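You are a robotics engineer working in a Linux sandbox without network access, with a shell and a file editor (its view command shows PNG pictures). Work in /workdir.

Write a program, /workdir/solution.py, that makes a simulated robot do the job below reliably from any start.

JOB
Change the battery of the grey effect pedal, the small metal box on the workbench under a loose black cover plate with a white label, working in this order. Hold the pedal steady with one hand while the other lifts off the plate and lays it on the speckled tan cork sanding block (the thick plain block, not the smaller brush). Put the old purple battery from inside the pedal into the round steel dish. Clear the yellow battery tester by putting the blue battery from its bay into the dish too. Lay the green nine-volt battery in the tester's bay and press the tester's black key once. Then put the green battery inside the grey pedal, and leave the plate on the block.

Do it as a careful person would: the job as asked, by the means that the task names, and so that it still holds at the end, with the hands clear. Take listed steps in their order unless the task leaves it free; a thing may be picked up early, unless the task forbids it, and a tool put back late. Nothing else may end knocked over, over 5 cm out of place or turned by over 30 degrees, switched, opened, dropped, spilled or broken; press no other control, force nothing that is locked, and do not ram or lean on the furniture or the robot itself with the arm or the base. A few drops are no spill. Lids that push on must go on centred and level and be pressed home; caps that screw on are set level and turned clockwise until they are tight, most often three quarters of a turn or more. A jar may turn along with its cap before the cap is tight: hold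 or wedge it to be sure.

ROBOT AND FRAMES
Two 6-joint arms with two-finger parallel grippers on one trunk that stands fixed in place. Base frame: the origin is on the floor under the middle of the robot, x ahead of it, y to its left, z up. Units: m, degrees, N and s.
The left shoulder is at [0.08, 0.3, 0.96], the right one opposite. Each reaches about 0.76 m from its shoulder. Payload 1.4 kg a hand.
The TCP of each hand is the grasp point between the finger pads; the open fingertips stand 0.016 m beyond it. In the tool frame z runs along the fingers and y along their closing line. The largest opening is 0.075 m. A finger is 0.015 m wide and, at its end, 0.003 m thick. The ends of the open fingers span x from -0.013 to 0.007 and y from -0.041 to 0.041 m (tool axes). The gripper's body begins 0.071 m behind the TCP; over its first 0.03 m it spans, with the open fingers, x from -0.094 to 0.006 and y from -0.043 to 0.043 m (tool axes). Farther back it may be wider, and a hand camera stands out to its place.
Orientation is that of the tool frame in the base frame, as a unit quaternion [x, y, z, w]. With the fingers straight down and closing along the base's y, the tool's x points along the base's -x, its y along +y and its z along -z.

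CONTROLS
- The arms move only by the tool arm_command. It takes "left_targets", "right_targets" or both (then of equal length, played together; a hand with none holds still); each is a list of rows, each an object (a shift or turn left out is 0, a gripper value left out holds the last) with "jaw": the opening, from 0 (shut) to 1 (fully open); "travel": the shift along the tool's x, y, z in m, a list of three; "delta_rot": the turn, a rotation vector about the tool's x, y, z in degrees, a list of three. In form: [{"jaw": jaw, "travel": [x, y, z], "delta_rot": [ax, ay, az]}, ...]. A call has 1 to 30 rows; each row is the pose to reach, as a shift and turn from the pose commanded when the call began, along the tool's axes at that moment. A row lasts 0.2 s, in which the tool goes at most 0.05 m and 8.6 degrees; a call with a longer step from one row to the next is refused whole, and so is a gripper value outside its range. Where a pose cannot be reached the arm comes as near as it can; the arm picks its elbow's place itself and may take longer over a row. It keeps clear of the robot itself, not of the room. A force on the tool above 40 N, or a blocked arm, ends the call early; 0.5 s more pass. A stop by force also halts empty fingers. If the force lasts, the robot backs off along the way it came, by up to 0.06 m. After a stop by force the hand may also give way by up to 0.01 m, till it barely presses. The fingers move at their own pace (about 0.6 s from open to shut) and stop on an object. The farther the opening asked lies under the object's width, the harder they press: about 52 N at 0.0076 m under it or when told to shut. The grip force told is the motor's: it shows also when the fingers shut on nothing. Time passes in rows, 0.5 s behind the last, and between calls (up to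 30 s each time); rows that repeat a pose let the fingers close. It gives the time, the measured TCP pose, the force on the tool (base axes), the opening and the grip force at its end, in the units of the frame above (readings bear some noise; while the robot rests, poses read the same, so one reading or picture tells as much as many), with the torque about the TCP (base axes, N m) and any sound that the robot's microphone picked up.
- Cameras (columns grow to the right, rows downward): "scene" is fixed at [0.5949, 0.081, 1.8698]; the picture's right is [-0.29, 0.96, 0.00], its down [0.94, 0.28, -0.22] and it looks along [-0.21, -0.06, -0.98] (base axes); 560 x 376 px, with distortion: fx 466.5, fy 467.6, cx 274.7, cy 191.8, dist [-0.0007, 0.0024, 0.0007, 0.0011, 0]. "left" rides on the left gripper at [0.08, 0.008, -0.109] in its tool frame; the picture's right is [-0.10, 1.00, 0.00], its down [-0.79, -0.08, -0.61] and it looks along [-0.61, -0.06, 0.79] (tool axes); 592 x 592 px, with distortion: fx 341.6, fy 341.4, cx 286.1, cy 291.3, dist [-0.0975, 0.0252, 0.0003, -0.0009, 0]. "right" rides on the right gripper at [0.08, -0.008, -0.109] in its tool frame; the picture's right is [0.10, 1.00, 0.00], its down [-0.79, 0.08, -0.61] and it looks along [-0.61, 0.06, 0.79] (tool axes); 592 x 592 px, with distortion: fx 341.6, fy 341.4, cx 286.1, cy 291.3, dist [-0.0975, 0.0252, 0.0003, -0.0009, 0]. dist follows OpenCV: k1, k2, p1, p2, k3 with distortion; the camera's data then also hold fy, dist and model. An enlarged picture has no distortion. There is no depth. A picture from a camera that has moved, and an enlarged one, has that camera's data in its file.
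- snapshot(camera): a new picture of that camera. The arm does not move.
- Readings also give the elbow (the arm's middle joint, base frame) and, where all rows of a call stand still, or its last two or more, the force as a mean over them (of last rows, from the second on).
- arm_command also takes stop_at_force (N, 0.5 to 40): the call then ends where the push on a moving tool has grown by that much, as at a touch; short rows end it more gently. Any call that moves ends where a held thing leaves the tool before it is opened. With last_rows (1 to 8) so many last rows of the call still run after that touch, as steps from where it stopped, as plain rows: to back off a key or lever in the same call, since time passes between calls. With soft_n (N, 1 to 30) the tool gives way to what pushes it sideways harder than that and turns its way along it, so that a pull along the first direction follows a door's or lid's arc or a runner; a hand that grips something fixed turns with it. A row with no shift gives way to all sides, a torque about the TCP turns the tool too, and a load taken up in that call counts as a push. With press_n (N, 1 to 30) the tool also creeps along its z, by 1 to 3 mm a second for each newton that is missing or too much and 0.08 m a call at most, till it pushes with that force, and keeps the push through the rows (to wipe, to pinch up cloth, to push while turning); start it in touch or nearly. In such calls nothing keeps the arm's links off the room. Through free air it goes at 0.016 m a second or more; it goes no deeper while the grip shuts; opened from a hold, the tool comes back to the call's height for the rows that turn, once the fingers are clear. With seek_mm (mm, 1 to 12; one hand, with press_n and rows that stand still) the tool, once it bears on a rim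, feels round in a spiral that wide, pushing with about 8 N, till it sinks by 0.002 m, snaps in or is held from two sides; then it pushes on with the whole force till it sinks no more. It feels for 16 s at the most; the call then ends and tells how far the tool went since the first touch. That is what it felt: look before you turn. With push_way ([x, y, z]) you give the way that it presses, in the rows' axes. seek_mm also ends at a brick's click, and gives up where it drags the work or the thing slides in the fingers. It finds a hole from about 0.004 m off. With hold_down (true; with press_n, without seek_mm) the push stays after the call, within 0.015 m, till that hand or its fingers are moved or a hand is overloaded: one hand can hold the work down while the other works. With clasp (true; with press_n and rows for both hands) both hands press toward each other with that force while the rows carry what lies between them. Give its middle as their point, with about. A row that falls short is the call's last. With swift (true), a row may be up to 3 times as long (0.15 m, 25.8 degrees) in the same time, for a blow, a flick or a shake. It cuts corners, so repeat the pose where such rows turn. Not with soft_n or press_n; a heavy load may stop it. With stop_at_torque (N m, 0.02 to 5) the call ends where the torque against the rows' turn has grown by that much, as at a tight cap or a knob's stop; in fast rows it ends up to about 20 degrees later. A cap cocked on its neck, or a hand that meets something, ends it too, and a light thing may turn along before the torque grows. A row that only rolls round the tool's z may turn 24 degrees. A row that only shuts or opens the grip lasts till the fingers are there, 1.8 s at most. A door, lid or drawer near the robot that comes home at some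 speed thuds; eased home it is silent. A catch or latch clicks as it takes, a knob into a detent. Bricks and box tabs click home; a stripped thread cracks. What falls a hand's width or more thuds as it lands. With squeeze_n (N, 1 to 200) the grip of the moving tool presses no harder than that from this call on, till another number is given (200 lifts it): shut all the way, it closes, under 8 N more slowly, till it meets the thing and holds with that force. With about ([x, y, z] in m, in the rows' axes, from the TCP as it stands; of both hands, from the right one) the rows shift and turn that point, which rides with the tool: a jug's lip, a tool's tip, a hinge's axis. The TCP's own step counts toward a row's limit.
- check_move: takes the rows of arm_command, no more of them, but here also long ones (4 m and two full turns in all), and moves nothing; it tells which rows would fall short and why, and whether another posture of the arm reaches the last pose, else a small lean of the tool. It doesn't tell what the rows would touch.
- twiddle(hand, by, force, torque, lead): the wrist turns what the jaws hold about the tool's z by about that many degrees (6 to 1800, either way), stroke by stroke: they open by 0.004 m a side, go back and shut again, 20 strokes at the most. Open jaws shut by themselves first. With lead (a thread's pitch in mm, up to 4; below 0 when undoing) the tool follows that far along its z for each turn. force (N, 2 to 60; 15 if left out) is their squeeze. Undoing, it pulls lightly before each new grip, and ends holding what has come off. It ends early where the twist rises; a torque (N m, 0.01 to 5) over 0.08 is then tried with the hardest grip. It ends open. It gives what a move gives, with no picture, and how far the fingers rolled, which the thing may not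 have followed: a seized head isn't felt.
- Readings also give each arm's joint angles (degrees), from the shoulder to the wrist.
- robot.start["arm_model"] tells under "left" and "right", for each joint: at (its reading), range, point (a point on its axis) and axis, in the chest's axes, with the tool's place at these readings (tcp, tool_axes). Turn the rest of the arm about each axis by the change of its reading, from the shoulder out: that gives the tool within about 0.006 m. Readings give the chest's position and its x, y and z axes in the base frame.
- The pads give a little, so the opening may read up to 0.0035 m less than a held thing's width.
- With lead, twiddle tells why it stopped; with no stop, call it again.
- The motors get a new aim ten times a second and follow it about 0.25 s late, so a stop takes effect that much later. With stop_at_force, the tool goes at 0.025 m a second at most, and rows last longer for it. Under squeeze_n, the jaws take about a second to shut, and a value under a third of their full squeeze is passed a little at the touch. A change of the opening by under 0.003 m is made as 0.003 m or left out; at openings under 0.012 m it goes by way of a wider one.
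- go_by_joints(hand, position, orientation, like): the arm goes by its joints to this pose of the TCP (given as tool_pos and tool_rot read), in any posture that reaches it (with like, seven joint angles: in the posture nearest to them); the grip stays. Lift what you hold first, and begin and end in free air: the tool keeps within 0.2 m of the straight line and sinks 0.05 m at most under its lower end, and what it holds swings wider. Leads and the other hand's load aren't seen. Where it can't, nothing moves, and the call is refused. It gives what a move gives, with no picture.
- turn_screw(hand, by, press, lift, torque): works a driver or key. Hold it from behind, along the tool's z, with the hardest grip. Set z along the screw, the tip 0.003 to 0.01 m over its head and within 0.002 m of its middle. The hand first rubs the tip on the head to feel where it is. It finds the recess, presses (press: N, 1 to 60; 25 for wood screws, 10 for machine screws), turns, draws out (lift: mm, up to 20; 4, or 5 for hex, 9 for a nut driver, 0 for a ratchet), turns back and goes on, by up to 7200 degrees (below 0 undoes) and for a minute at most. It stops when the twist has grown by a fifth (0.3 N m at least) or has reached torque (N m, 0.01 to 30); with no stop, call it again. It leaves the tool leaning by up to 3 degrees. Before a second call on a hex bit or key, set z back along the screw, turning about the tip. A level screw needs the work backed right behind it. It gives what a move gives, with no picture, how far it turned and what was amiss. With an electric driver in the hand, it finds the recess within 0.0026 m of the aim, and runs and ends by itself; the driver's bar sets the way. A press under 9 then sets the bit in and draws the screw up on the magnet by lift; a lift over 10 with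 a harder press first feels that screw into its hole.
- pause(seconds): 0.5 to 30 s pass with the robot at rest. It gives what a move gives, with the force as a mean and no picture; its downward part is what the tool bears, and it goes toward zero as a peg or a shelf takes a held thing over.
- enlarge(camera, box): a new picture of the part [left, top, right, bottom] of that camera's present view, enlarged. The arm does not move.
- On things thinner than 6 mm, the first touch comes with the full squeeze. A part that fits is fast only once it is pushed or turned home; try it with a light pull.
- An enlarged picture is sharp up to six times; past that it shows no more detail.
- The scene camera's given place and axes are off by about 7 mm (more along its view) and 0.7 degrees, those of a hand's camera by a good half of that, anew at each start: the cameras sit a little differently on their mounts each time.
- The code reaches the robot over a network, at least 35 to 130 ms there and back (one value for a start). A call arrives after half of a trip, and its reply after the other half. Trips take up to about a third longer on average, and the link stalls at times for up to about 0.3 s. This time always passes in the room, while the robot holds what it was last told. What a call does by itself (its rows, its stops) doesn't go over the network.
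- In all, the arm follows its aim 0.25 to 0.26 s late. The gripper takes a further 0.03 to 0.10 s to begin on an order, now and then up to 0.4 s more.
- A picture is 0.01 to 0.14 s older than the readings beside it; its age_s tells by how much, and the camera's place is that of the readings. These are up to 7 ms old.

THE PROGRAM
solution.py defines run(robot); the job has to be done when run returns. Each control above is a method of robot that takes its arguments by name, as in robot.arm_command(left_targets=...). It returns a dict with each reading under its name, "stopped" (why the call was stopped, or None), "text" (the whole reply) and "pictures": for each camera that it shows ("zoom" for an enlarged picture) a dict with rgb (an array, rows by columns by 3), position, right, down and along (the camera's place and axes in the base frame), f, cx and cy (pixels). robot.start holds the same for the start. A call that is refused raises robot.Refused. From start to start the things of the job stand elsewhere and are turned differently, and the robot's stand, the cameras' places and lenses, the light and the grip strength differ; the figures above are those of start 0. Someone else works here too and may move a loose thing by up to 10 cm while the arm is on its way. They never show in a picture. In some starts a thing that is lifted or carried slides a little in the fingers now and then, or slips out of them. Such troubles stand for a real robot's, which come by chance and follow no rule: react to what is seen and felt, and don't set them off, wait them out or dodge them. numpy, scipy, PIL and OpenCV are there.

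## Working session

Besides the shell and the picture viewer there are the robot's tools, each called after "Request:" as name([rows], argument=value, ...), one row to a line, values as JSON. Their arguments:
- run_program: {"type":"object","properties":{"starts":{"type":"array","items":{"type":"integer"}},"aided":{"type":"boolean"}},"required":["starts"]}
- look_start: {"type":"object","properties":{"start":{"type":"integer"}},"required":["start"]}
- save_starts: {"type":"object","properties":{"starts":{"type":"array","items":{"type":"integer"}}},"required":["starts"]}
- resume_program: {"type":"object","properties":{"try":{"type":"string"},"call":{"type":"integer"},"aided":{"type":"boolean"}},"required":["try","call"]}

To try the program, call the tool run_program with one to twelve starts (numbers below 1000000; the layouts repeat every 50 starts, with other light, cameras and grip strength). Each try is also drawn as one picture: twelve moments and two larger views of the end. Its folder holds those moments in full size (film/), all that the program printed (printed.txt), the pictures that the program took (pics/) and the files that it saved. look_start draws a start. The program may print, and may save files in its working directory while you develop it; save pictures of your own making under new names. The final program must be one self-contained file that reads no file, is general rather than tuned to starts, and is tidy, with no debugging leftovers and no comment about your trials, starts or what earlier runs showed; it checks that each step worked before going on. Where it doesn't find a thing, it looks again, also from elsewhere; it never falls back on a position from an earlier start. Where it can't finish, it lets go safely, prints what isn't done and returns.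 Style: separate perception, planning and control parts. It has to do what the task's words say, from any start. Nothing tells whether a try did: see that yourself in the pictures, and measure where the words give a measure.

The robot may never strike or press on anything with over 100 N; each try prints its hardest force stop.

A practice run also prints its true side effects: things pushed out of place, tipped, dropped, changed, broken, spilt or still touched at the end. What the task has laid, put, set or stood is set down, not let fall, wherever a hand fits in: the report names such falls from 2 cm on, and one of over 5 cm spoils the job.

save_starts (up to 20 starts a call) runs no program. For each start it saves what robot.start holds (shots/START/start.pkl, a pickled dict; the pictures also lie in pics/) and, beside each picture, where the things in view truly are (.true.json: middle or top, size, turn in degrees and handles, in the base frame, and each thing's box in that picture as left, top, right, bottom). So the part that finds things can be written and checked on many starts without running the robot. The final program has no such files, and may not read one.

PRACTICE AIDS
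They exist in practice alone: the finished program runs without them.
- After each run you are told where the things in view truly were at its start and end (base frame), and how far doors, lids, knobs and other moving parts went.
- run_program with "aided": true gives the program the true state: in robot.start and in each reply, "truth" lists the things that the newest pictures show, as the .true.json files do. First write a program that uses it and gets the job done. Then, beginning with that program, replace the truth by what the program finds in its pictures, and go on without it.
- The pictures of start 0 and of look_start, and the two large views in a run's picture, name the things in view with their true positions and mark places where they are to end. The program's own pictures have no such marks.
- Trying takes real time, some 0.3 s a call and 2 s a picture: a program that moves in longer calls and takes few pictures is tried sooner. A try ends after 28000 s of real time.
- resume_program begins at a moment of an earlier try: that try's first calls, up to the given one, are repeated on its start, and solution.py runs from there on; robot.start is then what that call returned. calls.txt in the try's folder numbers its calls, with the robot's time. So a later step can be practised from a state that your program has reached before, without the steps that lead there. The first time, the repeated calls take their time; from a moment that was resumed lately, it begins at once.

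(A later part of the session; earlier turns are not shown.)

View /workdir/view/a.png

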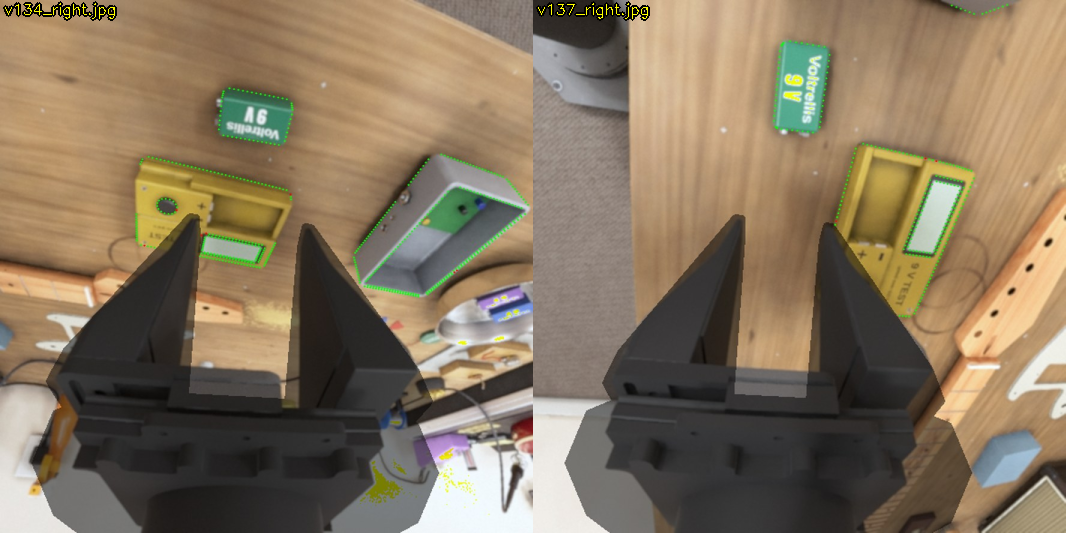

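Request:
run_program(starts=[22,23,24,25,26,27,28,29,30], aided=true)

```text
start 22: the program ran to its end; ended at 353 s after 189 calls; force stops 0; side effects: none; picture: runs/020_start22/film.png
truly, at the start (base frame, m): grey effect pedal middle [0.47, -0.07, 0.904], turned 0.0 degrees; pedal base plate middle [0.445, -0.064, 0.929], turned 0.0 degrees; sanding block middle [0.41, 0.17, 0.895], turned -61.0 degrees; old nine-volt battery middle [0.498, -0.071, 0.904], turned -90.0 degrees; steel parts dish middle [0.55, 0.1, 0.901], turned -90.0 degrees; blue nine-volt battery middle [0.502, -0.225, 0.902], turned -90.0 degrees; green nine-volt battery middle [0.384, -0.19, 0.888], turned 116.0 degrees; tester bay top [0.502, -0.223, 0.894], turned -90.0 degrees; battery test key middle [0.502, -0.285, 0.909], slid to -0.0 (shut 0.0, open 0.002); battery tester middle [0.52, -0.25, 0.893], turned -90.0 degrees; grey pedal jack middle [0.446, -0.109, 0.902], turned to 0.0 degrees (shut 0.0, open 8.0); scorched soldering board middle [0.715, 0.265, 0.883], turned -90.0 degrees; desoldering wick middle [0.691, 0.114, 0.884], turned -20.0 degrees; spare guitar neck middle [0.678, -0.509, 0.89], turned -90.0 degrees; red plectrum middle [0.664, 0.045, 0.881], turned -60.0 degrees
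truly, at the end (base frame, m): grey effect pedal middle [0.471, -0.069, 0.904], turned 1.0 degrees; pedal base plate middle [0.413, 0.169, 0.911], turned -60.0 degrees; old nine-volt battery middle [0.533, 0.082, 0.902], turned -150.0 degrees; steel parts dish middle [0.55, 0.1, 0.901], turned -90.0 degrees; blue nine-volt battery middle [0.569, 0.119, 0.902], turned -60.0 degrees; green nine-volt battery middle [0.498, -0.068, 0.904], turned -89.0 degrees; tester bay top [0.502, -0.223, 0.894], turned -90.0 degrees; battery test key middle [0.501, -0.284, 0.909], slid to -0.0 (shut 0.0, open 0.002); battery tester middle [0.519, -0.249, 0.893], turned -90.0 degrees; grey pedal jack middle [0.447, -0.108, 0.902], turned to 0.0 degrees (shut 0.0, open 8.0); volume pot middle [0.675, 0.27, 0.903], turned -90.0 degrees; pot holding block middle [0.675, 0.255, 0.895], turned -90.0 degrees; red hookup wire middle [0.675, 0.238, 0.908], turned -90.0 degrees
truly, parts that move: battery test key slides from 0 (shut) to 2 (open) mm: -0 at the start, -0 to 2 on the way, -0 at the end; grey pedal jack turns from 0 (shut) to 8 (open) degrees: 0 at the start, 0 to 0 on the way, 0 at the end
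The battery is changed.
real time 525

start 23: the program ran to its end; ended at 368 s after 204 calls; force stops 0; side effects: none; picture: runs/020_start23/film.png
truly, at the start (base frame, m): grey effect pedal middle [0.42, 0.03, 0.904], turned 0.0 degrees; pedal base plate middle [0.395, 0.036, 0.929], turned 0.0 degrees; sanding block middle [0.364, 0.282, 0.895], turned -86.0 degrees; old nine-volt battery middle [0.448, 0.029, 0.904], turned -90.0 degrees; steel parts dish middle [0.5, 0.2, 0.901], turned -90.0 degrees; blue nine-volt battery middle [0.452, -0.125, 0.902], turned -90.0 degrees; green nine-volt battery middle [0.347, -0.075, 0.888], turned 47.0 degrees; tester bay top [0.452, -0.123, 0.894], turned -90.0 degrees; battery test key middle [0.452, -0.185, 0.909], slid to -0.0 (shut 0.0, open 0.002); red hookup wire middle [0.625, 0.338, 0.908], turned -90.0 degrees; volume pot middle [0.625, 0.37, 0.903], turned -90.0 degrees; pot holding block middle [0.625, 0.355, 0.895], turned -90.0 degrees; desoldering wick middle [0.641, 0.214, 0.884], turned -20.0 degrees; red plectrum middle [0.614, 0.145, 0.881], turned -60.0 degrees; top bench drawer middle [0.485, -0.57, 0.76], slid to 0.0 (shut 0.0, open 0.36); blue plectrum middle [0.61, 0.109, 0.881], turned 10.0 degrees
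truly, at the end (base frame, m): grey effect pedal middle [0.421, 0.03, 0.904], turned 0.0 degrees; pedal base plate middle [0.365, 0.28, 0.911], turned -85.0 degrees; sanding block middle [0.364, 0.282, 0.895], turned -86.0 degrees; old nine-volt battery middle [0.519, 0.179, 0.902], turned 30.0 degrees; steel parts dish middle [0.5, 0.2, 0.901], turned -90.0 degrees; blue nine-volt battery middle [0.486, 0.217, 0.902], turned 29.0 degrees; green nine-volt battery middle [0.452, 0.032, 0.904], turned -90.0 degrees; tester bay top [0.452, -0.124, 0.894], turned -90.0 degrees; battery test key middle [0.452, -0.185, 0.909], slid to -0.0 (shut 0.0, open 0.002); battery tester middle [0.47, -0.15, 0.893], turned -90.0 degrees; volume pot middle [0.625, 0.37, 0.903], turned -90.0 degrees; red hookup wire middle [0.625, 0.338, 0.908], turned -90.0 degrees; pot holding block middle [0.625, 0.355, 0.895], turned -90.0 degrees; grey pedal jack middle [0.396, -0.009, 0.902], turned to 0.0 degrees (shut 0.0, open 8.0); spare guitar neck middle [0.628, -0.409, 0.89], turned -90.0 degrees; desoldering wick middle [0.641, 0.214, 0.884], turned -20.0 degrees
truly, parts that move: battery test key slides from 0 (shut) to 2 (open) mm: -0 at the start, -0 to 2 on the way, -0 at the end; top bench drawer slides from 0 (shut) to 360 (open) mm: 0 at the start, 0 to 0 on the way, 0 at the end; grey pedal jack turns from 0 (shut) to 8 (open) degrees: 0 at the start, 0 to 0 on the way, 0 at the end
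Trying again: the green battery slipped out of the right hand.
The battery is changed.
real time 530

start 24: the program ran to its end; ended at 314 s after 165 calls; force stops 0; side effects: none; picture: runs/020_start24/film.png
truly, at the start (base frame, m): grey effect pedal middle [0.47, -0.02, 0.904], turned 0.0 degrees; pedal base plate middle [0.445, -0.014, 0.929], turned 0.0 degrees; sanding block middle [0.391, 0.204, 0.895], turned 82.0 degrees; old nine-volt battery middle [0.498, -0.021, 0.904], turned -90.0 degrees; steel parts dish middle [0.537, 0.145, 0.901], turned -93.0 degrees; blue nine-volt battery middle [0.502, -0.175, 0.902], turned -90.0 degrees; green nine-volt battery middle [0.368, -0.099, 0.888], turned -58.0 degrees; tester bay top [0.502, -0.173, 0.894], turned -90.0 degrees; battery test key middle [0.502, -0.235, 0.909], slid to -0.0 (shut 0.0, open 0.002); battery tester middle [0.52, -0.2, 0.893], turned -90.0 degrees; top bench drawer middle [0.535, -0.62, 0.76], slid to 0.0 (shut 0.0, open 0.36); red plectrum middle [0.664, 0.095, 0.881], turned -60.0 degrees; spare guitar neck middle [0.678, -0.459, 0.89], turned -90.0 degrees; blue plectrum middle [0.66, 0.059, 0.881], turned 10.0 degrees
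truly, at the end (base frame, m): grey effect pedal middle [0.469, -0.02, 0.904], turned 0.0 degrees; pedal base plate middle [0.392, 0.204, 0.911], turned -98.0 degrees; sanding block middle [0.391, 0.204, 0.895], turned 83.0 degrees; old nine-volt battery middle [0.522, 0.129, 0.902], turned -119.0 degrees; steel parts dish middle [0.537, 0.145, 0.901], turned -93.0 degrees; blue nine-volt battery middle [0.559, 0.166, 0.902], turned -60.0 degrees; green nine-volt battery middle [0.501, -0.023, 0.904], turned -89.0 degrees; tester bay top [0.503, -0.173, 0.894], turned -90.0 degrees; battery test key middle [0.502, -0.234, 0.909], slid to -0.0 (shut 0.0, open 0.002); battery tester middle [0.52, -0.199, 0.893], turned -90.0 degrees; grey pedal jack middle [0.445, -0.059, 0.902], turned to 0.0 degrees (shut 0.0, open 8.0); volume pot middle [0.675, 0.32, 0.903], turned -90.0 degrees; pot holding block middle [0.675, 0.305, 0.895], turned -90.0 degrees; red hookup wire middle [0.675, 0.288, 0.908], turned -90.0 degrees
truly, parts that move: battery test key slides from 0 (shut) to 2 (open) mm: -0 at the start, -0 to 2 on the way, -0 at the end; top bench drawer slides from 0 (shut) to 360 (open) mm: 0 at the start, 0 to 0 on the way, 0 at the end; grey pedal jack turns from 0 (shut) to 8 (open) degrees: 0 at the start, 0 to 0 on the way, 0 at the end
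The battery is changed.
real time 509

start 25: the program ran to its end; ended at 507 s after 282 calls; force stops 0; side effects: none; picture: runs/020_start25/film.png
truly, at the start (base frame, m): grey effect pedal middle [0.52, 0.03, 0.904], turned 0.0 degrees; pedal base plate middle [0.495, 0.036, 0.929], turned 0.0 degrees; sanding block middle [0.433, 0.219, 0.895], turned 8.0 degrees; old nine-volt battery middle [0.548, 0.029, 0.904], turned -90.0 degrees; steel parts dish middle [0.6, 0.2, 0.901], turned -90.0 degrees; blue nine-volt battery middle [0.552, -0.125, 0.902], turned -90.0 degrees; green nine-volt battery middle [0.489, -0.121, 0.888], turned -85.0 degrees; tester bay top [0.552, -0.123, 0.894], turned -90.0 degrees; battery test key middle [0.552, -0.185, 0.909], slid to -0.0 (shut 0.0, open 0.002); battery tester middle [0.57, -0.15, 0.893], turned -90.0 degrees; top bench drawer middle [0.585, -0.57, 0.76], slid to 0.0 (shut 0.0, open 0.36); desoldering wick middle [0.741, 0.214, 0.884], turned -20.0 degrees; red plectrum middle [0.714, 0.145, 0.881], turned -60.0 degrees; spare guitar neck middle [0.728, -0.409, 0.89], turned -90.0 degrees; blue plectrum middle [0.71, 0.109, 0.881], turned 10.0 degrees
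truly, at the end (base frame, m): grey effect pedal middle [0.52, 0.032, 0.904], turned 0.0 degrees; pedal base plate middle [0.436, 0.219, 0.911], turned 9.0 degrees; old nine-volt battery middle [0.585, 0.22, 0.902], turned 30.0 degrees; steel parts dish middle [0.6, 0.2, 0.901], turned -90.0 degrees; blue nine-volt battery middle [0.599, 0.176, 0.907], turned -1.0 degrees; green nine-volt battery middle [0.55, 0.033, 0.904], turned -90.0 degrees; tester bay top [0.553, -0.124, 0.894], turned -90.0 degrees; battery test key middle [0.552, -0.185, 0.909], slid to -0.0 (shut 0.0, open 0.002); battery tester middle [0.57, -0.15, 0.893], turned -90.0 degrees; grey pedal jack middle [0.496, -0.007, 0.902], turned to 0.0 degrees (shut 0.0, open 8.0)
truly, parts that move: battery test key slides from 0 (shut) to 2 (open) mm: -0 at the start, -0 to 2 on the way, -0 at the end; top bench drawer slides from 0 (shut) to 360 (open) mm: 0 at the start, 0 to 0 on the way, 0 at the end; grey pedal jack turns from 0 (shut) to 8 (open) degrees: 0 at the start, 0 to 0 on the way, 0 at the end
Trying again: the blue battery slipped out of the right hand.
Trying again: the blue battery is not where it was.
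The battery is changed.
real time 695

start 26: the program ran to its end; ended at 346 s after 179 calls; force stops 0; side effects: none; picture: runs/020_start26/film.png
truly, at the start (base frame, m): grey effect pedal middle [0.47, -0.02, 0.904], turned 0.0 degrees; pedal base plate middle [0.445, -0.014, 0.929], turned 0.0 degrees; sanding block middle [0.38, 0.13, 0.895], turned 72.0 degrees; old nine-volt battery middle [0.498, -0.021, 0.904], turned -90.0 degrees; steel parts dish middle [0.537, 0.13, 0.901], turned 159.0 degrees; blue nine-volt battery middle [0.502, -0.175, 0.902], turned -90.0 degrees; green nine-volt battery middle [0.399, -0.087, 0.888], turned 9.0 degrees; tester bay top [0.502, -0.173, 0.894], turned -90.0 degrees; battery test key middle [0.502, -0.235, 0.909], slid to -0.0 (shut 0.0, open 0.002); battery tester middle [0.52, -0.2, 0.893], turned -90.0 degrees; grey pedal jack middle [0.446, -0.059, 0.902], turned to 0.0 degrees (shut 0.0, open 8.0); desoldering wick middle [0.691, 0.164, 0.884], turned -20.0 degrees; scorched soldering board middle [0.715, 0.315, 0.883], turned -90.0 degrees; top bench drawer middle [0.535, -0.62, 0.76], slid to 0.0 (shut 0.0, open 0.36); red plectrum middle [0.664, 0.095, 0.881], turned -60.0 degrees; spare guitar neck middle [0.678, -0.459, 0.89], turned -90.0 degrees
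truly, at the end (base frame, m): grey effect pedal middle [0.47, -0.02, 0.904], turned 0.0 degrees; pedal base plate middle [0.381, 0.132, 0.911], turned -107.0 degrees; sanding block middle [0.379, 0.13, 0.895], turned 73.0 degrees; old nine-volt battery middle [0.522, 0.116, 0.902], turned -149.0 degrees; steel parts dish middle [0.537, 0.13, 0.901], turned 159.0 degrees; blue nine-volt battery middle [0.558, 0.152, 0.902], turned -59.0 degrees; green nine-volt battery middle [0.503, -0.021, 0.904], turned -92.0 degrees; tester bay top [0.502, -0.172, 0.894], turned -90.0 degrees; battery test key middle [0.501, -0.233, 0.909], slid to -0.0 (shut 0.0, open 0.002); battery tester middle [0.519, -0.198, 0.893], turned -90.0 degrees; grey pedal jack middle [0.446, -0.059, 0.902], turned to 0.0 degrees (shut 0.0, open 8.0); volume pot middle [0.675, 0.32, 0.903], turned -90.0 degrees; pot holding block middle [0.675, 0.305, 0.895], turned -90.0 degrees; red hookup wire middle [0.675, 0.288, 0.908], turned -90.0 degrees
truly, parts that move: battery test key slides from 0 (shut) to 2 (open) mm: -0 at the start, -0 to 2 on the way, -0 at the end; grey pedal jack turns from 0 (shut) to 8 (open) degrees: 0 at the start, 0 to 0 on the way, 0 at the end; top bench drawer slides from 0 (shut) to 360 (open) mm: 0 at the start, 0 to 0 on the way, 0 at the end
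The battery is changed.
real time 527

start 27: the program ran to its end; ended at 391 s after 191 calls; force stops 0; side effects: none; picture: runs/020_start27/film.png
truly, at the start (base frame, m): grey effect pedal middle [0.47, -0.02, 0.904], turned 0.0 degrees; pedal base plate middle [0.445, -0.014, 0.929], turned 0.0 degrees; sanding block middle [0.399, 0.159, 0.895], turned -40.0 degrees; old nine-volt battery middle [0.498, -0.021, 0.904], turned -90.0 degrees; steel parts dish middle [0.55, 0.15, 0.901], turned -90.0 degrees; blue nine-volt battery middle [0.502, -0.175, 0.902], turned -90.0 degrees; green nine-volt battery middle [0.383, -0.111, 0.888], turned 154.0 degrees; tester bay top [0.502, -0.173, 0.894], turned -90.0 degrees; battery test key middle [0.502, -0.235, 0.909], slid to -0.0 (shut 0.0, open 0.002); battery tester middle [0.52, -0.2, 0.893], turned -90.0 degrees; grey pedal jack middle [0.446, -0.059, 0.902], turned to 0.0 degrees (shut 0.0, open 8.0); pot holding block middle [0.675, 0.305, 0.895], turned -90.0 degrees; volume pot middle [0.675, 0.32, 0.903], turned -90.0 degrees; red hookup wire middle [0.675, 0.288, 0.908], turned -90.0 degrees; desoldering wick middle [0.691, 0.164, 0.884], turned -20.0 degrees; scorched soldering board middle [0.715, 0.315, 0.883], turned -90.0 degrees
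truly, at the end (base frame, m): grey effect pedal middle [0.47, -0.02, 0.904], turned 0.0 degrees; pedal base plate middle [0.407, 0.16, 0.911], turned -40.0 degrees; sanding block middle [0.4, 0.159, 0.895], turned -41.0 degrees; old nine-volt battery middle [0.568, 0.131, 0.902], turned 30.0 degrees; steel parts dish middle [0.55, 0.15, 0.901], turned -90.0 degrees; blue nine-volt battery middle [0.526, 0.154, 0.902], turned -150.0 degrees; green nine-volt battery middle [0.502, -0.021, 0.904], turned -89.0 degrees; tester bay top [0.502, -0.173, 0.894], turned -90.0 degrees; battery test key middle [0.501, -0.234, 0.909], slid to -0.0 (shut 0.0, open 0.002); battery tester middle [0.52, -0.199, 0.893], turned -90.0 degrees; grey pedal jack middle [0.446, -0.059, 0.902], turned to 0.0 degrees (shut 0.0, open 8.0); volume pot middle [0.675, 0.32, 0.903], turned -90.0 degrees; pot holding block middle [0.675, 0.305, 0.895], turned -90.0 degrees; red hookup wire middle [0.675, 0.288, 0.908], turned -90.0 degrees
truly, parts that move: battery test key slides from 0 (shut) to 2 (open) mm: -0 at the start, -0 to 2 on the way, -0 at the end; grey pedal jack turns from 0 (shut) to 8 (open) degrees: 0 at the start, 0 to 0 on the way, 0 at the end; top bench drawer slides from 0 (shut) to 360 (open) mm: 0 at the start, 0 to 0 on the way, 0 at the end
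Trying again: the green battery is not where it was.
The battery is changed.
real time 570

start 28: the program ran to its end; ended at 316 s after 182 calls; force stops 0; side effects: none; picture: runs/020_start28/film.png
truly, at the start (base frame, m): grey effect pedal middle [0.47, -0.02, 0.904], turned 0.0 degrees; pedal base plate middle [0.445, -0.014, 0.929], turned 0.0 degrees; sanding block middle [0.366, 0.211, 0.895], turned 96.0 degrees; old nine-volt battery middle [0.498, -0.021, 0.904], turned -90.0 degrees; steel parts dish middle [0.523, 0.142, 0.901], turned -23.0 degrees; blue nine-volt battery middle [0.502, -0.175, 0.902], turned -90.0 degrees; green nine-volt battery middle [0.386, -0.188, 0.888], turned -89.0 degrees; tester bay top [0.502, -0.173, 0.894], turned -90.0 degrees; battery test key middle [0.502, -0.235, 0.909], slid to -0.0 (shut 0.0, open 0.002); battery tester middle [0.52, -0.2, 0.893], turned -90.0 degrees; volume pot middle [0.675, 0.32, 0.903], turned -90.0 degrees; pot holding block middle [0.675, 0.305, 0.895], turned -90.0 degrees; top bench drawer middle [0.535, -0.62, 0.76], slid to 0.0 (shut 0.0, open 0.36); spare guitar neck middle [0.678, -0.459, 0.89], turned -90.0 degrees; case latch wing middle [0.605, 0.656, 0.912], turned to 0.0 degrees (shut 0.0, open 180.0); scorched soldering board middle [0.715, 0.315, 0.883], turned -90.0 degrees
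truly, at the end (base frame, m): grey effect pedal middle [0.469, -0.02, 0.904], turned -1.0 degrees; pedal base plate middle [0.368, 0.211, 0.911], turned -84.0 degrees; old nine-volt battery middle [0.508, 0.126, 0.902], turned -149.0 degrees; steel parts dish middle [0.523, 0.142, 0.901], turned -23.0 degrees; blue nine-volt battery middle [0.542, 0.162, 0.902], turned -60.0 degrees; green nine-volt battery middle [0.502, -0.02, 0.904], turned -92.0 degrees; tester bay top [0.507, -0.172, 0.894], turned -90.0 degrees; battery test key middle [0.506, -0.233, 0.909], slid to -0.0 (shut 0.0, open 0.002); battery tester middle [0.524, -0.198, 0.893], turned -90.0 degrees; grey pedal jack middle [0.444, -0.058, 0.902], turned to 0.0 degrees (shut 0.0, open 8.0); volume pot middle [0.675, 0.32, 0.903], turned -90.0 degrees; pot holding block middle [0.675, 0.305, 0.895], turned -90.0 degrees; red hookup wire middle [0.675, 0.288, 0.908], turned -90.0 degrees
truly, parts that move: battery test key slides from 0 (shut) to 2 (open) mm: -0 at the start, -0 to 2 on the way, -0 at the end; top bench drawer slides from 0 (shut) to 360 (open) mm: 0 at the start, 0 to 0 on the way, 0 at the end; case latch wing turns from 0 (shut) to 180 (open) degrees: 0 at the start, 0 to 0 on the way, 0 at the end; grey pedal jack turns from 0 (shut) to 8 (open) degrees: 0 at the start, 0 to 0 on the way, 0 at the end
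The battery is changed.
real time 459

start 29: the program ran to its end; ended at 329 s after 182 calls; force stops 0; side effects: none; picture: runs/020_start29/film.png
truly, at the start (base frame, m): grey effect pedal middle [0.47, -0.02, 0.904], turned 0.0 degrees; pedal base plate middle [0.445, -0.014, 0.929], turned 0.0 degrees; sanding block middle [0.381, 0.257, 0.895], turned -57.0 degrees; old nine-volt battery middle [0.498, -0.021, 0.904], turned -90.0 degrees; steel parts dish middle [0.55, 0.15, 0.901], turned -90.0 degrees; blue nine-volt battery middle [0.502, -0.175, 0.902], turned -90.0 degrees; green nine-volt battery middle [0.381, -0.139, 0.888], turned 50.0 degrees; tester bay top [0.502, -0.173, 0.894], turned -90.0 degrees; battery test key middle [0.502, -0.235, 0.909], slid to -0.0 (shut 0.0, open 0.002); battery tester middle [0.52, -0.2, 0.893], turned -90.0 degrees; grey pedal jack middle [0.446, -0.059, 0.902], turned to 0.0 degrees (shut 0.0, open 8.0); volume pot middle [0.675, 0.32, 0.903], turned -90.0 degrees; pot holding block middle [0.675, 0.305, 0.895], turned -90.0 degrees; red hookup wire middle [0.675, 0.288, 0.908], turned -90.0 degrees; top bench drawer middle [0.535, -0.62, 0.76], slid to 0.0 (shut 0.0, open 0.36); spare guitar neck middle [0.678, -0.459, 0.89], turned -90.0 degrees
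truly, at the end (base frame, m): grey effect pedal middle [0.47, -0.02, 0.904], turned -1.0 degrees; pedal base plate middle [0.384, 0.258, 0.911], turned -57.0 degrees; sanding block middle [0.381, 0.257, 0.895], turned -57.0 degrees; old nine-volt battery middle [0.532, 0.17, 0.902], turned 30.0 degrees; steel parts dish middle [0.55, 0.15, 0.901], turned -90.0 degrees; blue nine-volt battery middle [0.55, 0.126, 0.902], turned -30.0 degrees; green nine-volt battery middle [0.5, -0.019, 0.904], turned -90.0 degrees; tester bay top [0.502, -0.173, 0.894], turned -90.0 degrees; battery test key middle [0.501, -0.234, 0.909], slid to -0.0 (shut 0.0, open 0.002); battery tester middle [0.519, -0.199, 0.893], turned -90.0 degrees; grey pedal jack middle [0.445, -0.058, 0.902], turned to 0.0 degrees (shut 0.0, open 8.0); volume pot middle [0.675, 0.32, 0.903], turned -90.0 degrees; pot holding block middle [0.675, 0.305, 0.895], turned -90.0 degrees; red hookup wire middle [0.675, 0.288, 0.908], turned -90.0 degrees
truly, parts that move: battery test key slides from 0 (shut) to 2 (open) mm: -0 at the start, -0 to 2 on the way, -0 at the end; grey pedal jack turns from 0 (shut) to 8 (open) degrees: 0 at the start, 0 to 0 on the way, 0 at the end; top bench drawer slides from 0 (shut) to 360 (open) mm: 0 at the start, 0 to 0 on the way, 0 at the end
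The battery is changed.
real time 485

start 30: the program ran to its end; ended at 366 s after 203 calls; force stops 0; side effects: none; picture: runs/020_start30/film.png
truly, at the start (base frame, m): grey effect pedal middle [0.52, 0.03, 0.904], turned 0.0 degrees; pedal base plate middle [0.495, 0.036, 0.929], turned 0.0 degrees; sanding block middle [0.444, 0.219, 0.895], turned -169.0 degrees; old nine-volt battery middle [0.548, 0.029, 0.904], turned -90.0 degrees; steel parts dish middle [0.6, 0.2, 0.901], turned -90.0 degrees; blue nine-volt battery middle [0.552, -0.125, 0.902], turned -90.0 degrees; green nine-volt battery middle [0.49, -0.13, 0.888], turned 142.0 degrees; tester bay top [0.552, -0.123, 0.894], turned -90.0 degrees; battery test key middle [0.552, -0.185, 0.909], slid to -0.0 (shut 0.0, open 0.002); battery tester middle [0.57, -0.15, 0.893], turned -90.0 degrees; grey pedal jack middle [0.496, -0.009, 0.902], turned to 0.0 degrees (shut 0.0, open 8.0); top bench drawer middle [0.585, -0.57, 0.76], slid to 0.0 (shut 0.0, open 0.36); desoldering wick middle [0.741, 0.214, 0.884], turned -20.0 degrees; red plectrum middle [0.714, 0.145, 0.881], turned -60.0 degrees; spare guitar neck middle [0.728, -0.409, 0.89], turned -90.0 degrees; blue plectrum middle [0.71, 0.109, 0.881], turned 10.0 degrees
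truly, at the end (base frame, m): grey effect pedal middle [0.52, 0.029, 0.904], turned 0.0 degrees; pedal base plate middle [0.446, 0.218, 0.911], turned 10.0 degrees; old nine-volt battery middle [0.603, 0.174, 0.902], turned 0.0 degrees; steel parts dish middle [0.6, 0.2, 0.901], turned -90.0 degrees; blue nine-volt battery middle [0.606, 0.226, 0.902], turned 0.0 degrees; green nine-volt battery middle [0.55, 0.029, 0.904], turned -81.0 degrees; tester bay top [0.554, -0.126, 0.894], turned -89.0 degrees; battery test key middle [0.555, -0.188, 0.909], slid to -0.0 (shut 0.0, open 0.002); battery tester middle [0.572, -0.152, 0.893], turned -89.0 degrees; grey pedal jack middle [0.496, -0.009, 0.902], turned to 0.0 degrees (shut 0.0, open 8.0)
truly, parts that move: battery test key slides from 0 (shut) to 2 (open) mm: -0 at the start, -0 to 2 on the way, -0 at the end; grey pedal jack turns from 0 (shut) to 8 (open) degrees: 0 at the start, 0 to 0 on the way, 0 at the end; top bench drawer slides from 0 (shut) to 360 (open) mm: 0 at the start, 0 to 0 on the way, 0 at the end
The battery is changed.
real time 516
```

```bash
cd /workdir; ls; ls runs | tail -30; wc -l src/*.py solution.py; cat dev/build.sh
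```

```text
dev
pics
runs
shots
solution.py
src
start0
view
016_start4
016_start6
016_start7
016_start8
017_start10
017_start11
017_start12
017_start13
017_start14
017_start4
017_start7
017_start9
018_start7
019_start15
019_start16
019_start17
019_start18
019_start19
019_start20
019_start21
019_start7
020_start22
020_start23
020_start24
020_start25
020_start26
020_start27
020_start28
020_start29
020_start30
   105 src/10_geometry.py
   264 src/20_shapes.py
   338 src/30_vision.py
    75 src/32_search.py
   249 src/34_scene.py
   130 src/40_arm_model.py
   130 src/41_goals.py
   329 src/42_grasps.py
    94 src/60_drive.py
   201 src/62_hand.py
   154 src/64_lookout.py
   268 src/70_job.py
  2426 solution.py
  4763 total
#!/bin/bash
# build.sh [extra files]: concatenates src (and extras) into solution.py, and src alone into dev/sol.py
cd /workdir
cat src/*.py > dev/sol.py
cat src/*.py "$@" > solution.py
```

```bash
cd /workdir; cat src/70_job.py
```

```text
# ======================================================================================
# Control: the job
# ======================================================================================

class Job:
    """The steps of the battery change; each checks its result and may be tried again."""

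    def __init__(self, robot):
        self.robot, self.scene = robot, Scene()
        self.planner = Planner(self.scene)
        self.crew = Crew(robot, self.planner)
        self.lookout = Lookout(robot, self.scene, self.planner, self.crew)
        self.false_alarms, self.hold_opening, self.key_pressed = 0, None, False

    def persist(self, step, *arguments):
        """Carry out a step; after a mishap, draw back, take stock and begin it again."""
        self.false_alarms, mishap = 0, None
        for _ in range(9):
            try:
                if mishap:
                    self.recover(mishap)
                return step(*arguments)
            except (Mishap, self.robot.Refused) as error:
                mishap = error
                print(f"Trying again: {error.args[0]}.")
        raise Stuck(mishap.args[0])

    def recover(self, mishap):
        if isinstance(mishap, Slip):
            lost = mishap.args[1]
            lost.pose, lost.fell = self.scene.settled(lost), True
        for hand in self.crew.free():
            self.crew.withdraw(hand)
        if isinstance(mishap, Misplaced):
            self.false_alarms += 1
            self.lookout.survey()

    def setback(self, hand, reason):
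        """A mishap that speaks against the hand's present pose."""
        self.planner.setbacks.append(hand.pose)
        return Mishap(reason)

    def approach(self, move, aim, tolerance, last_gap):
        """Line the hand up over aim(), which is asked anew after each look.

        It looks from on high, from just over the things nearby, and from `last_gap` over the aim.
        """
        hand, anchor, planned = move.hand, move.anchor, aim()
        wanted = [anchor] * (anchor in self.scene.things)
        entry = max(last_gap, self.planner.headroom(planned, hand.tip_balls()))

        def check():
            self.lookout.look(hand, *wanted)
            shift, angle = aim().gap(planned)
            if shift > 0.015 or angle > 10 or wanted and not anchor.measured and self.false_alarms < 3:
                self.planner.setbacks.append(planned)
                raise Misplaced(f"the {anchor.name} is not where it was")

        self.crew.travel(hand, hand.angles(planned.raised(entry)))
        check()
        hand.follow([hand.angles(aim().raised(entry))], 0.06)
        for gap in (entry, last_gap) if entry > last_gap + 8 * MM else (entry,):
            if gap < entry:
                hand.lower(aim().raised(gap).p, slack=np.inf)
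            for _ in range(5):
                check()
                if hand.steer(aim().raised(gap), tolerance):
                    break

    def pick(self, move):
        hand, thing, run_up = move.hand, move.anchor, self.planner.run_up(move)

        def aim():
            return thing.pose @ move.tool.shifted(run_up)

        hand.open(move.opening)
        depth = thing.top - lowest(hand.tip_balls(), aim())
        spare = (move.opening - width_at(thing, move.tool)) / 2
        tolerance = 1.2 * MM if run_up.any() else float(np.clip(spare / 3, 0.6 * MM, 1.2 * MM))
        self.approach(move, aim, tolerance, depth + 6 * MM)
        short = hand.lower(aim().p, max(0.0, 7.5 * MM - depth), depth / 3)
        if short > max(0.55 * depth, 1.8 * MM) or run_up.any() and not self.slide_in(move, -run_up):
            thing.doubt = thing.doubt + TOUCHED
            raise self.setback(hand, f"the fingers do not get round the {thing.name}")
        lift = self.planner.lift(thing, thing.pose)
        hand.take(thing, 60)
        hand.rise(lift)

    def slide_in(self, move, way):
        """Step level along `way` till the fingers are round the thing; tells if they get there."""
        hand, thing, ahead = move.hand, move.anchor, move.anchor.pose.R @ unit(way)
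        for _ in range(math.ceil(np.linalg.norm(way) / 0.007) + 4):
            self.lookout.look(hand, thing)
            goal = thing.pose @ move.tool
            rest = (goal.p - hand.pose.p) @ ahead
            if rest < 3 * MM and (np.abs(hand.miss(goal)[[0, 2]]) < 4 * MM).all():
                return True
            hand.trim(goal.shifted(-ahead * rest), 0.8 * MM)
            hand.go(Pose(goal.p - ahead * max(0.0, rest - 8 * MM), hand.pose.R), 0.025, free=False)
            thing.doubt = thing.doubt + spread(1.5 * MM, 2, 0, 0)
        return False

    def put(self, hand, stop, goal):
        """Set the hand's load down at a stop on the way to the goal, or at the goal itself."""
        thing, balls = hand.load, hand.load.shape.balls
        self.lookout.look(hand)
        choice = self.planner.set_down(self.crew.free(), hand, stop, goal, self.crew.fixed())
        if choice is None:
            raise Stuck(f"there is no place for the {thing.name}")
        move, stop = choice
        spot = move.tool @ hand.grip.inverse()

        def aim(R=None):
            """The planned tool pose, shifted for how the load now sits in the fingers."""
            tool, wanted = move.anchor.pose @ move.tool, move.anchor.pose @ spot
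            tool = Pose(tool.p, tool.R if R is None else R)
            actual = tool @ hand.grip.inverse()
            return tool.shifted([*(wanted.p - actual.p)[:2], lowest(balls, wanted) - lowest(balls, actual)])

        self.approach(move, aim, stop.tolerance, self.planner.lift(thing, move.anchor.pose @ spot))
        if hand.lower(aim(hand.pose.R).p, push=4 * MM, slack=3 * MM) > 5.5 * MM:
            raise self.setback(hand, f"the {thing.name} meets something on its way down")
        hand.open(move.opening)
        thing.pose, thing.fell = self.scene.settled(thing), False
        self.crew.withdraw(hand)

    def move(self, thing, goal):
        """Get a thing to its goal, and see that it is there."""
        crew, lookout, hand = self.crew, self.lookout, self.crew.carrier()
        for detours in range(6):
            stop = None
            if not thing.held:
                self.release_pedal()
                lookout.inspect(thing, hand)
                if goal.anchor.pose is not None and goal.met(thing) and not thing.fell:
                    return
            if not goal.anchor.measured:
                lookout.inspect(goal.anchor)
            if thing is self.scene.plate and not thing.held:
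                self.lift_plate(goal)
            if not thing.held:
                carry = self.planner.next_carry(crew.hands, thing, goal, detours)
                if carry is None and goal.met(thing):
                    return
                if carry is None:
                    raise Stuck(f"no hand can take the {thing.name} to the {goal.anchor.name}")
                pick, stop = carry
                self.pick(pick)
            hand = crew.carrier()
            self.put(hand, stop, goal)
        raise Stuck(f"the {thing.name} does not get to the {goal.anchor.name}")

    def lift_plate(self, goal):
        """Hold the pedal and take the plate. Once that is off, it may be taken without a hold."""
        if not self.scene.pedal.measured:
            self.lookout.inspect(self.scene.pedal)
        pair = self.planner.hold_and_pick(self.crew.hands, goal)
        if pair:
            self.hold_pedal(pair[0])
            self.pick(pair[1])
        elif self.scene.covered(self.scene.pedal):
            raise Stuck("the pedal cannot be held while its plate is lifted")

    def hold_pedal(self, move):
        crew, hand, pedal = self.crew, move.hand, move.anchor
        self.lookout.inspect(pedal, hand)
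        hand.open(move.opening)
        self.approach(move, lambda: pedal.pose @ move.tool, 1.5 * MM, 16 * MM)
        if hand.lower((pedal.pose @ move.tool).p, slack=2.5 * MM) > 4 * MM:
            raise self.setback(hand, "the fingers do not get round the pedal's wall")
        hand.drive.jaws(0.0, 12)
        for thing in (pedal, self.scene.plate):
            thing.doubt = thing.doubt + ROUGH
        if not 1.0 * MM < hand.drive.opening < move.opening - 2 * MM:
            hand.open(move.opening)
            raise self.setback(hand, "the fingers missed the pedal's wall")
        crew.holder, self.hold_opening = hand, move.opening

    def release_pedal(self):
        hand, self.crew.holder = self.crew.holder, None
        if hand is not None:
            hand.open(self.hold_opening)
            self.scene.pedal.doubt = ROUGH
            self.crew.withdraw(hand)

    def test_battery(self):
        """Lay the green battery in the bay and press the key; its click tells that it went down."""
        tester = self.scene.tester
        if self.key_pressed:
            return
        bay = InBay(self.scene, tester)
        self.move(self.scene.green, bay)
        move = min(filter(None, map(self.planner.press, self.crew.hands)), key=lambda m: m.cost, default=None)
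        if move is None:
            raise Stuck("no hand reaches the tester's key")
        hand = move.hand
        hand.open(0.0)
        self.approach(move, lambda: tester.pose @ move.tool, 1.2 * MM, 9 * MM)
        if not bay.met(self.scene.green):
            raise Misplaced("the green battery is no longer in the bay")
        hand.drive.sounds.clear()
        try:
            for push in (12 * MM, 24 * MM):
                if not any("click" in sound for sound in hand.drive.sounds):
                    hand.lower((tester.pose @ move.tool).p, push, np.inf)
            pressed_at = hand.pose
            hand.rise(0.02)
        finally:
            self.key_pressed = any("click" in sound for sound in hand.drive.sounds)
        if not self.key_pressed:
            self.planner.setbacks.append(pressed_at)
            raise Mishap("the key did not click")

    def review(self, goals):
        """See from above that all is where it was put, and mend what is not."""
        seen = self.lookout.survey()
        for thing, goal in goals:
            if thing not in seen or not goal.met(thing):
                self.move(thing, goal)

    def clear_hands(self):
        """Set down whatever is held, let go of the pedal and draw the hands back."""
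        carrier = self.crew.carrier()
        if carrier:
            try:
                self.put(carrier, None, OnBench(self.scene, self.planner.stops(carrier.pose.p)))
            except (Mishap, Stuck):
                if carrier.load is not None:
                    self.put_down_here(carrier)
        self.release_pedal()
        self.crew.park(*self.crew.idle())

    def put_down_here(self, hand):
        gap = lowest(hand.balls(), hand.pose) - self.scene.support(hand.load.pose.p)
        hand.lower(hand.pose.p - Z * gap, push=6 * MM)
        hand.open(min(OPENING, hand.drive.opening + 8 * MM))
        self.crew.withdraw(hand)

    def steps(self):
        """What is to be done, in its order: (words, method, arguments)."""
        scene = self.scene
        goals = [(scene.plate, OnBlock(scene, scene.block)), (scene.purple, InDish(scene, scene.dish)),
                 (scene.blue, InDish(scene, scene.dish)), (scene.green, InPedal(scene, scene.pedal))]
        return [("look over the bench", self.lookout.get_ready, ()),
                ("hold the pedal and lay its plate on the block", self.move, goals[0]),
                ("put the purple battery into the dish", self.move, goals[1]),
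                ("put the blue battery into the dish", self.move, goals[2]),
                ("test the green battery", self.test_battery, ()),
                ("put the green battery into the pedal", self.move, goals[3]),
                ("check the result", self.review, (goals,))]

    def run(self):
        to_do = self.steps()
        try:
            while to_do:
                self.persist(to_do[0][1], *to_do[0][2])
                to_do.pop(0)
        except Stuck as reason:
            print(f"Stopping: {reason}.")
        try:
            self.persist(self.clear_hands)
        except Stuck:
            to_do.append(("draw the hands back",))
        print("Not done: " + "; ".join(step[0] for step in to_do) if to_do else "The battery is changed.")


def run(robot):
    Job(robot).run()
```

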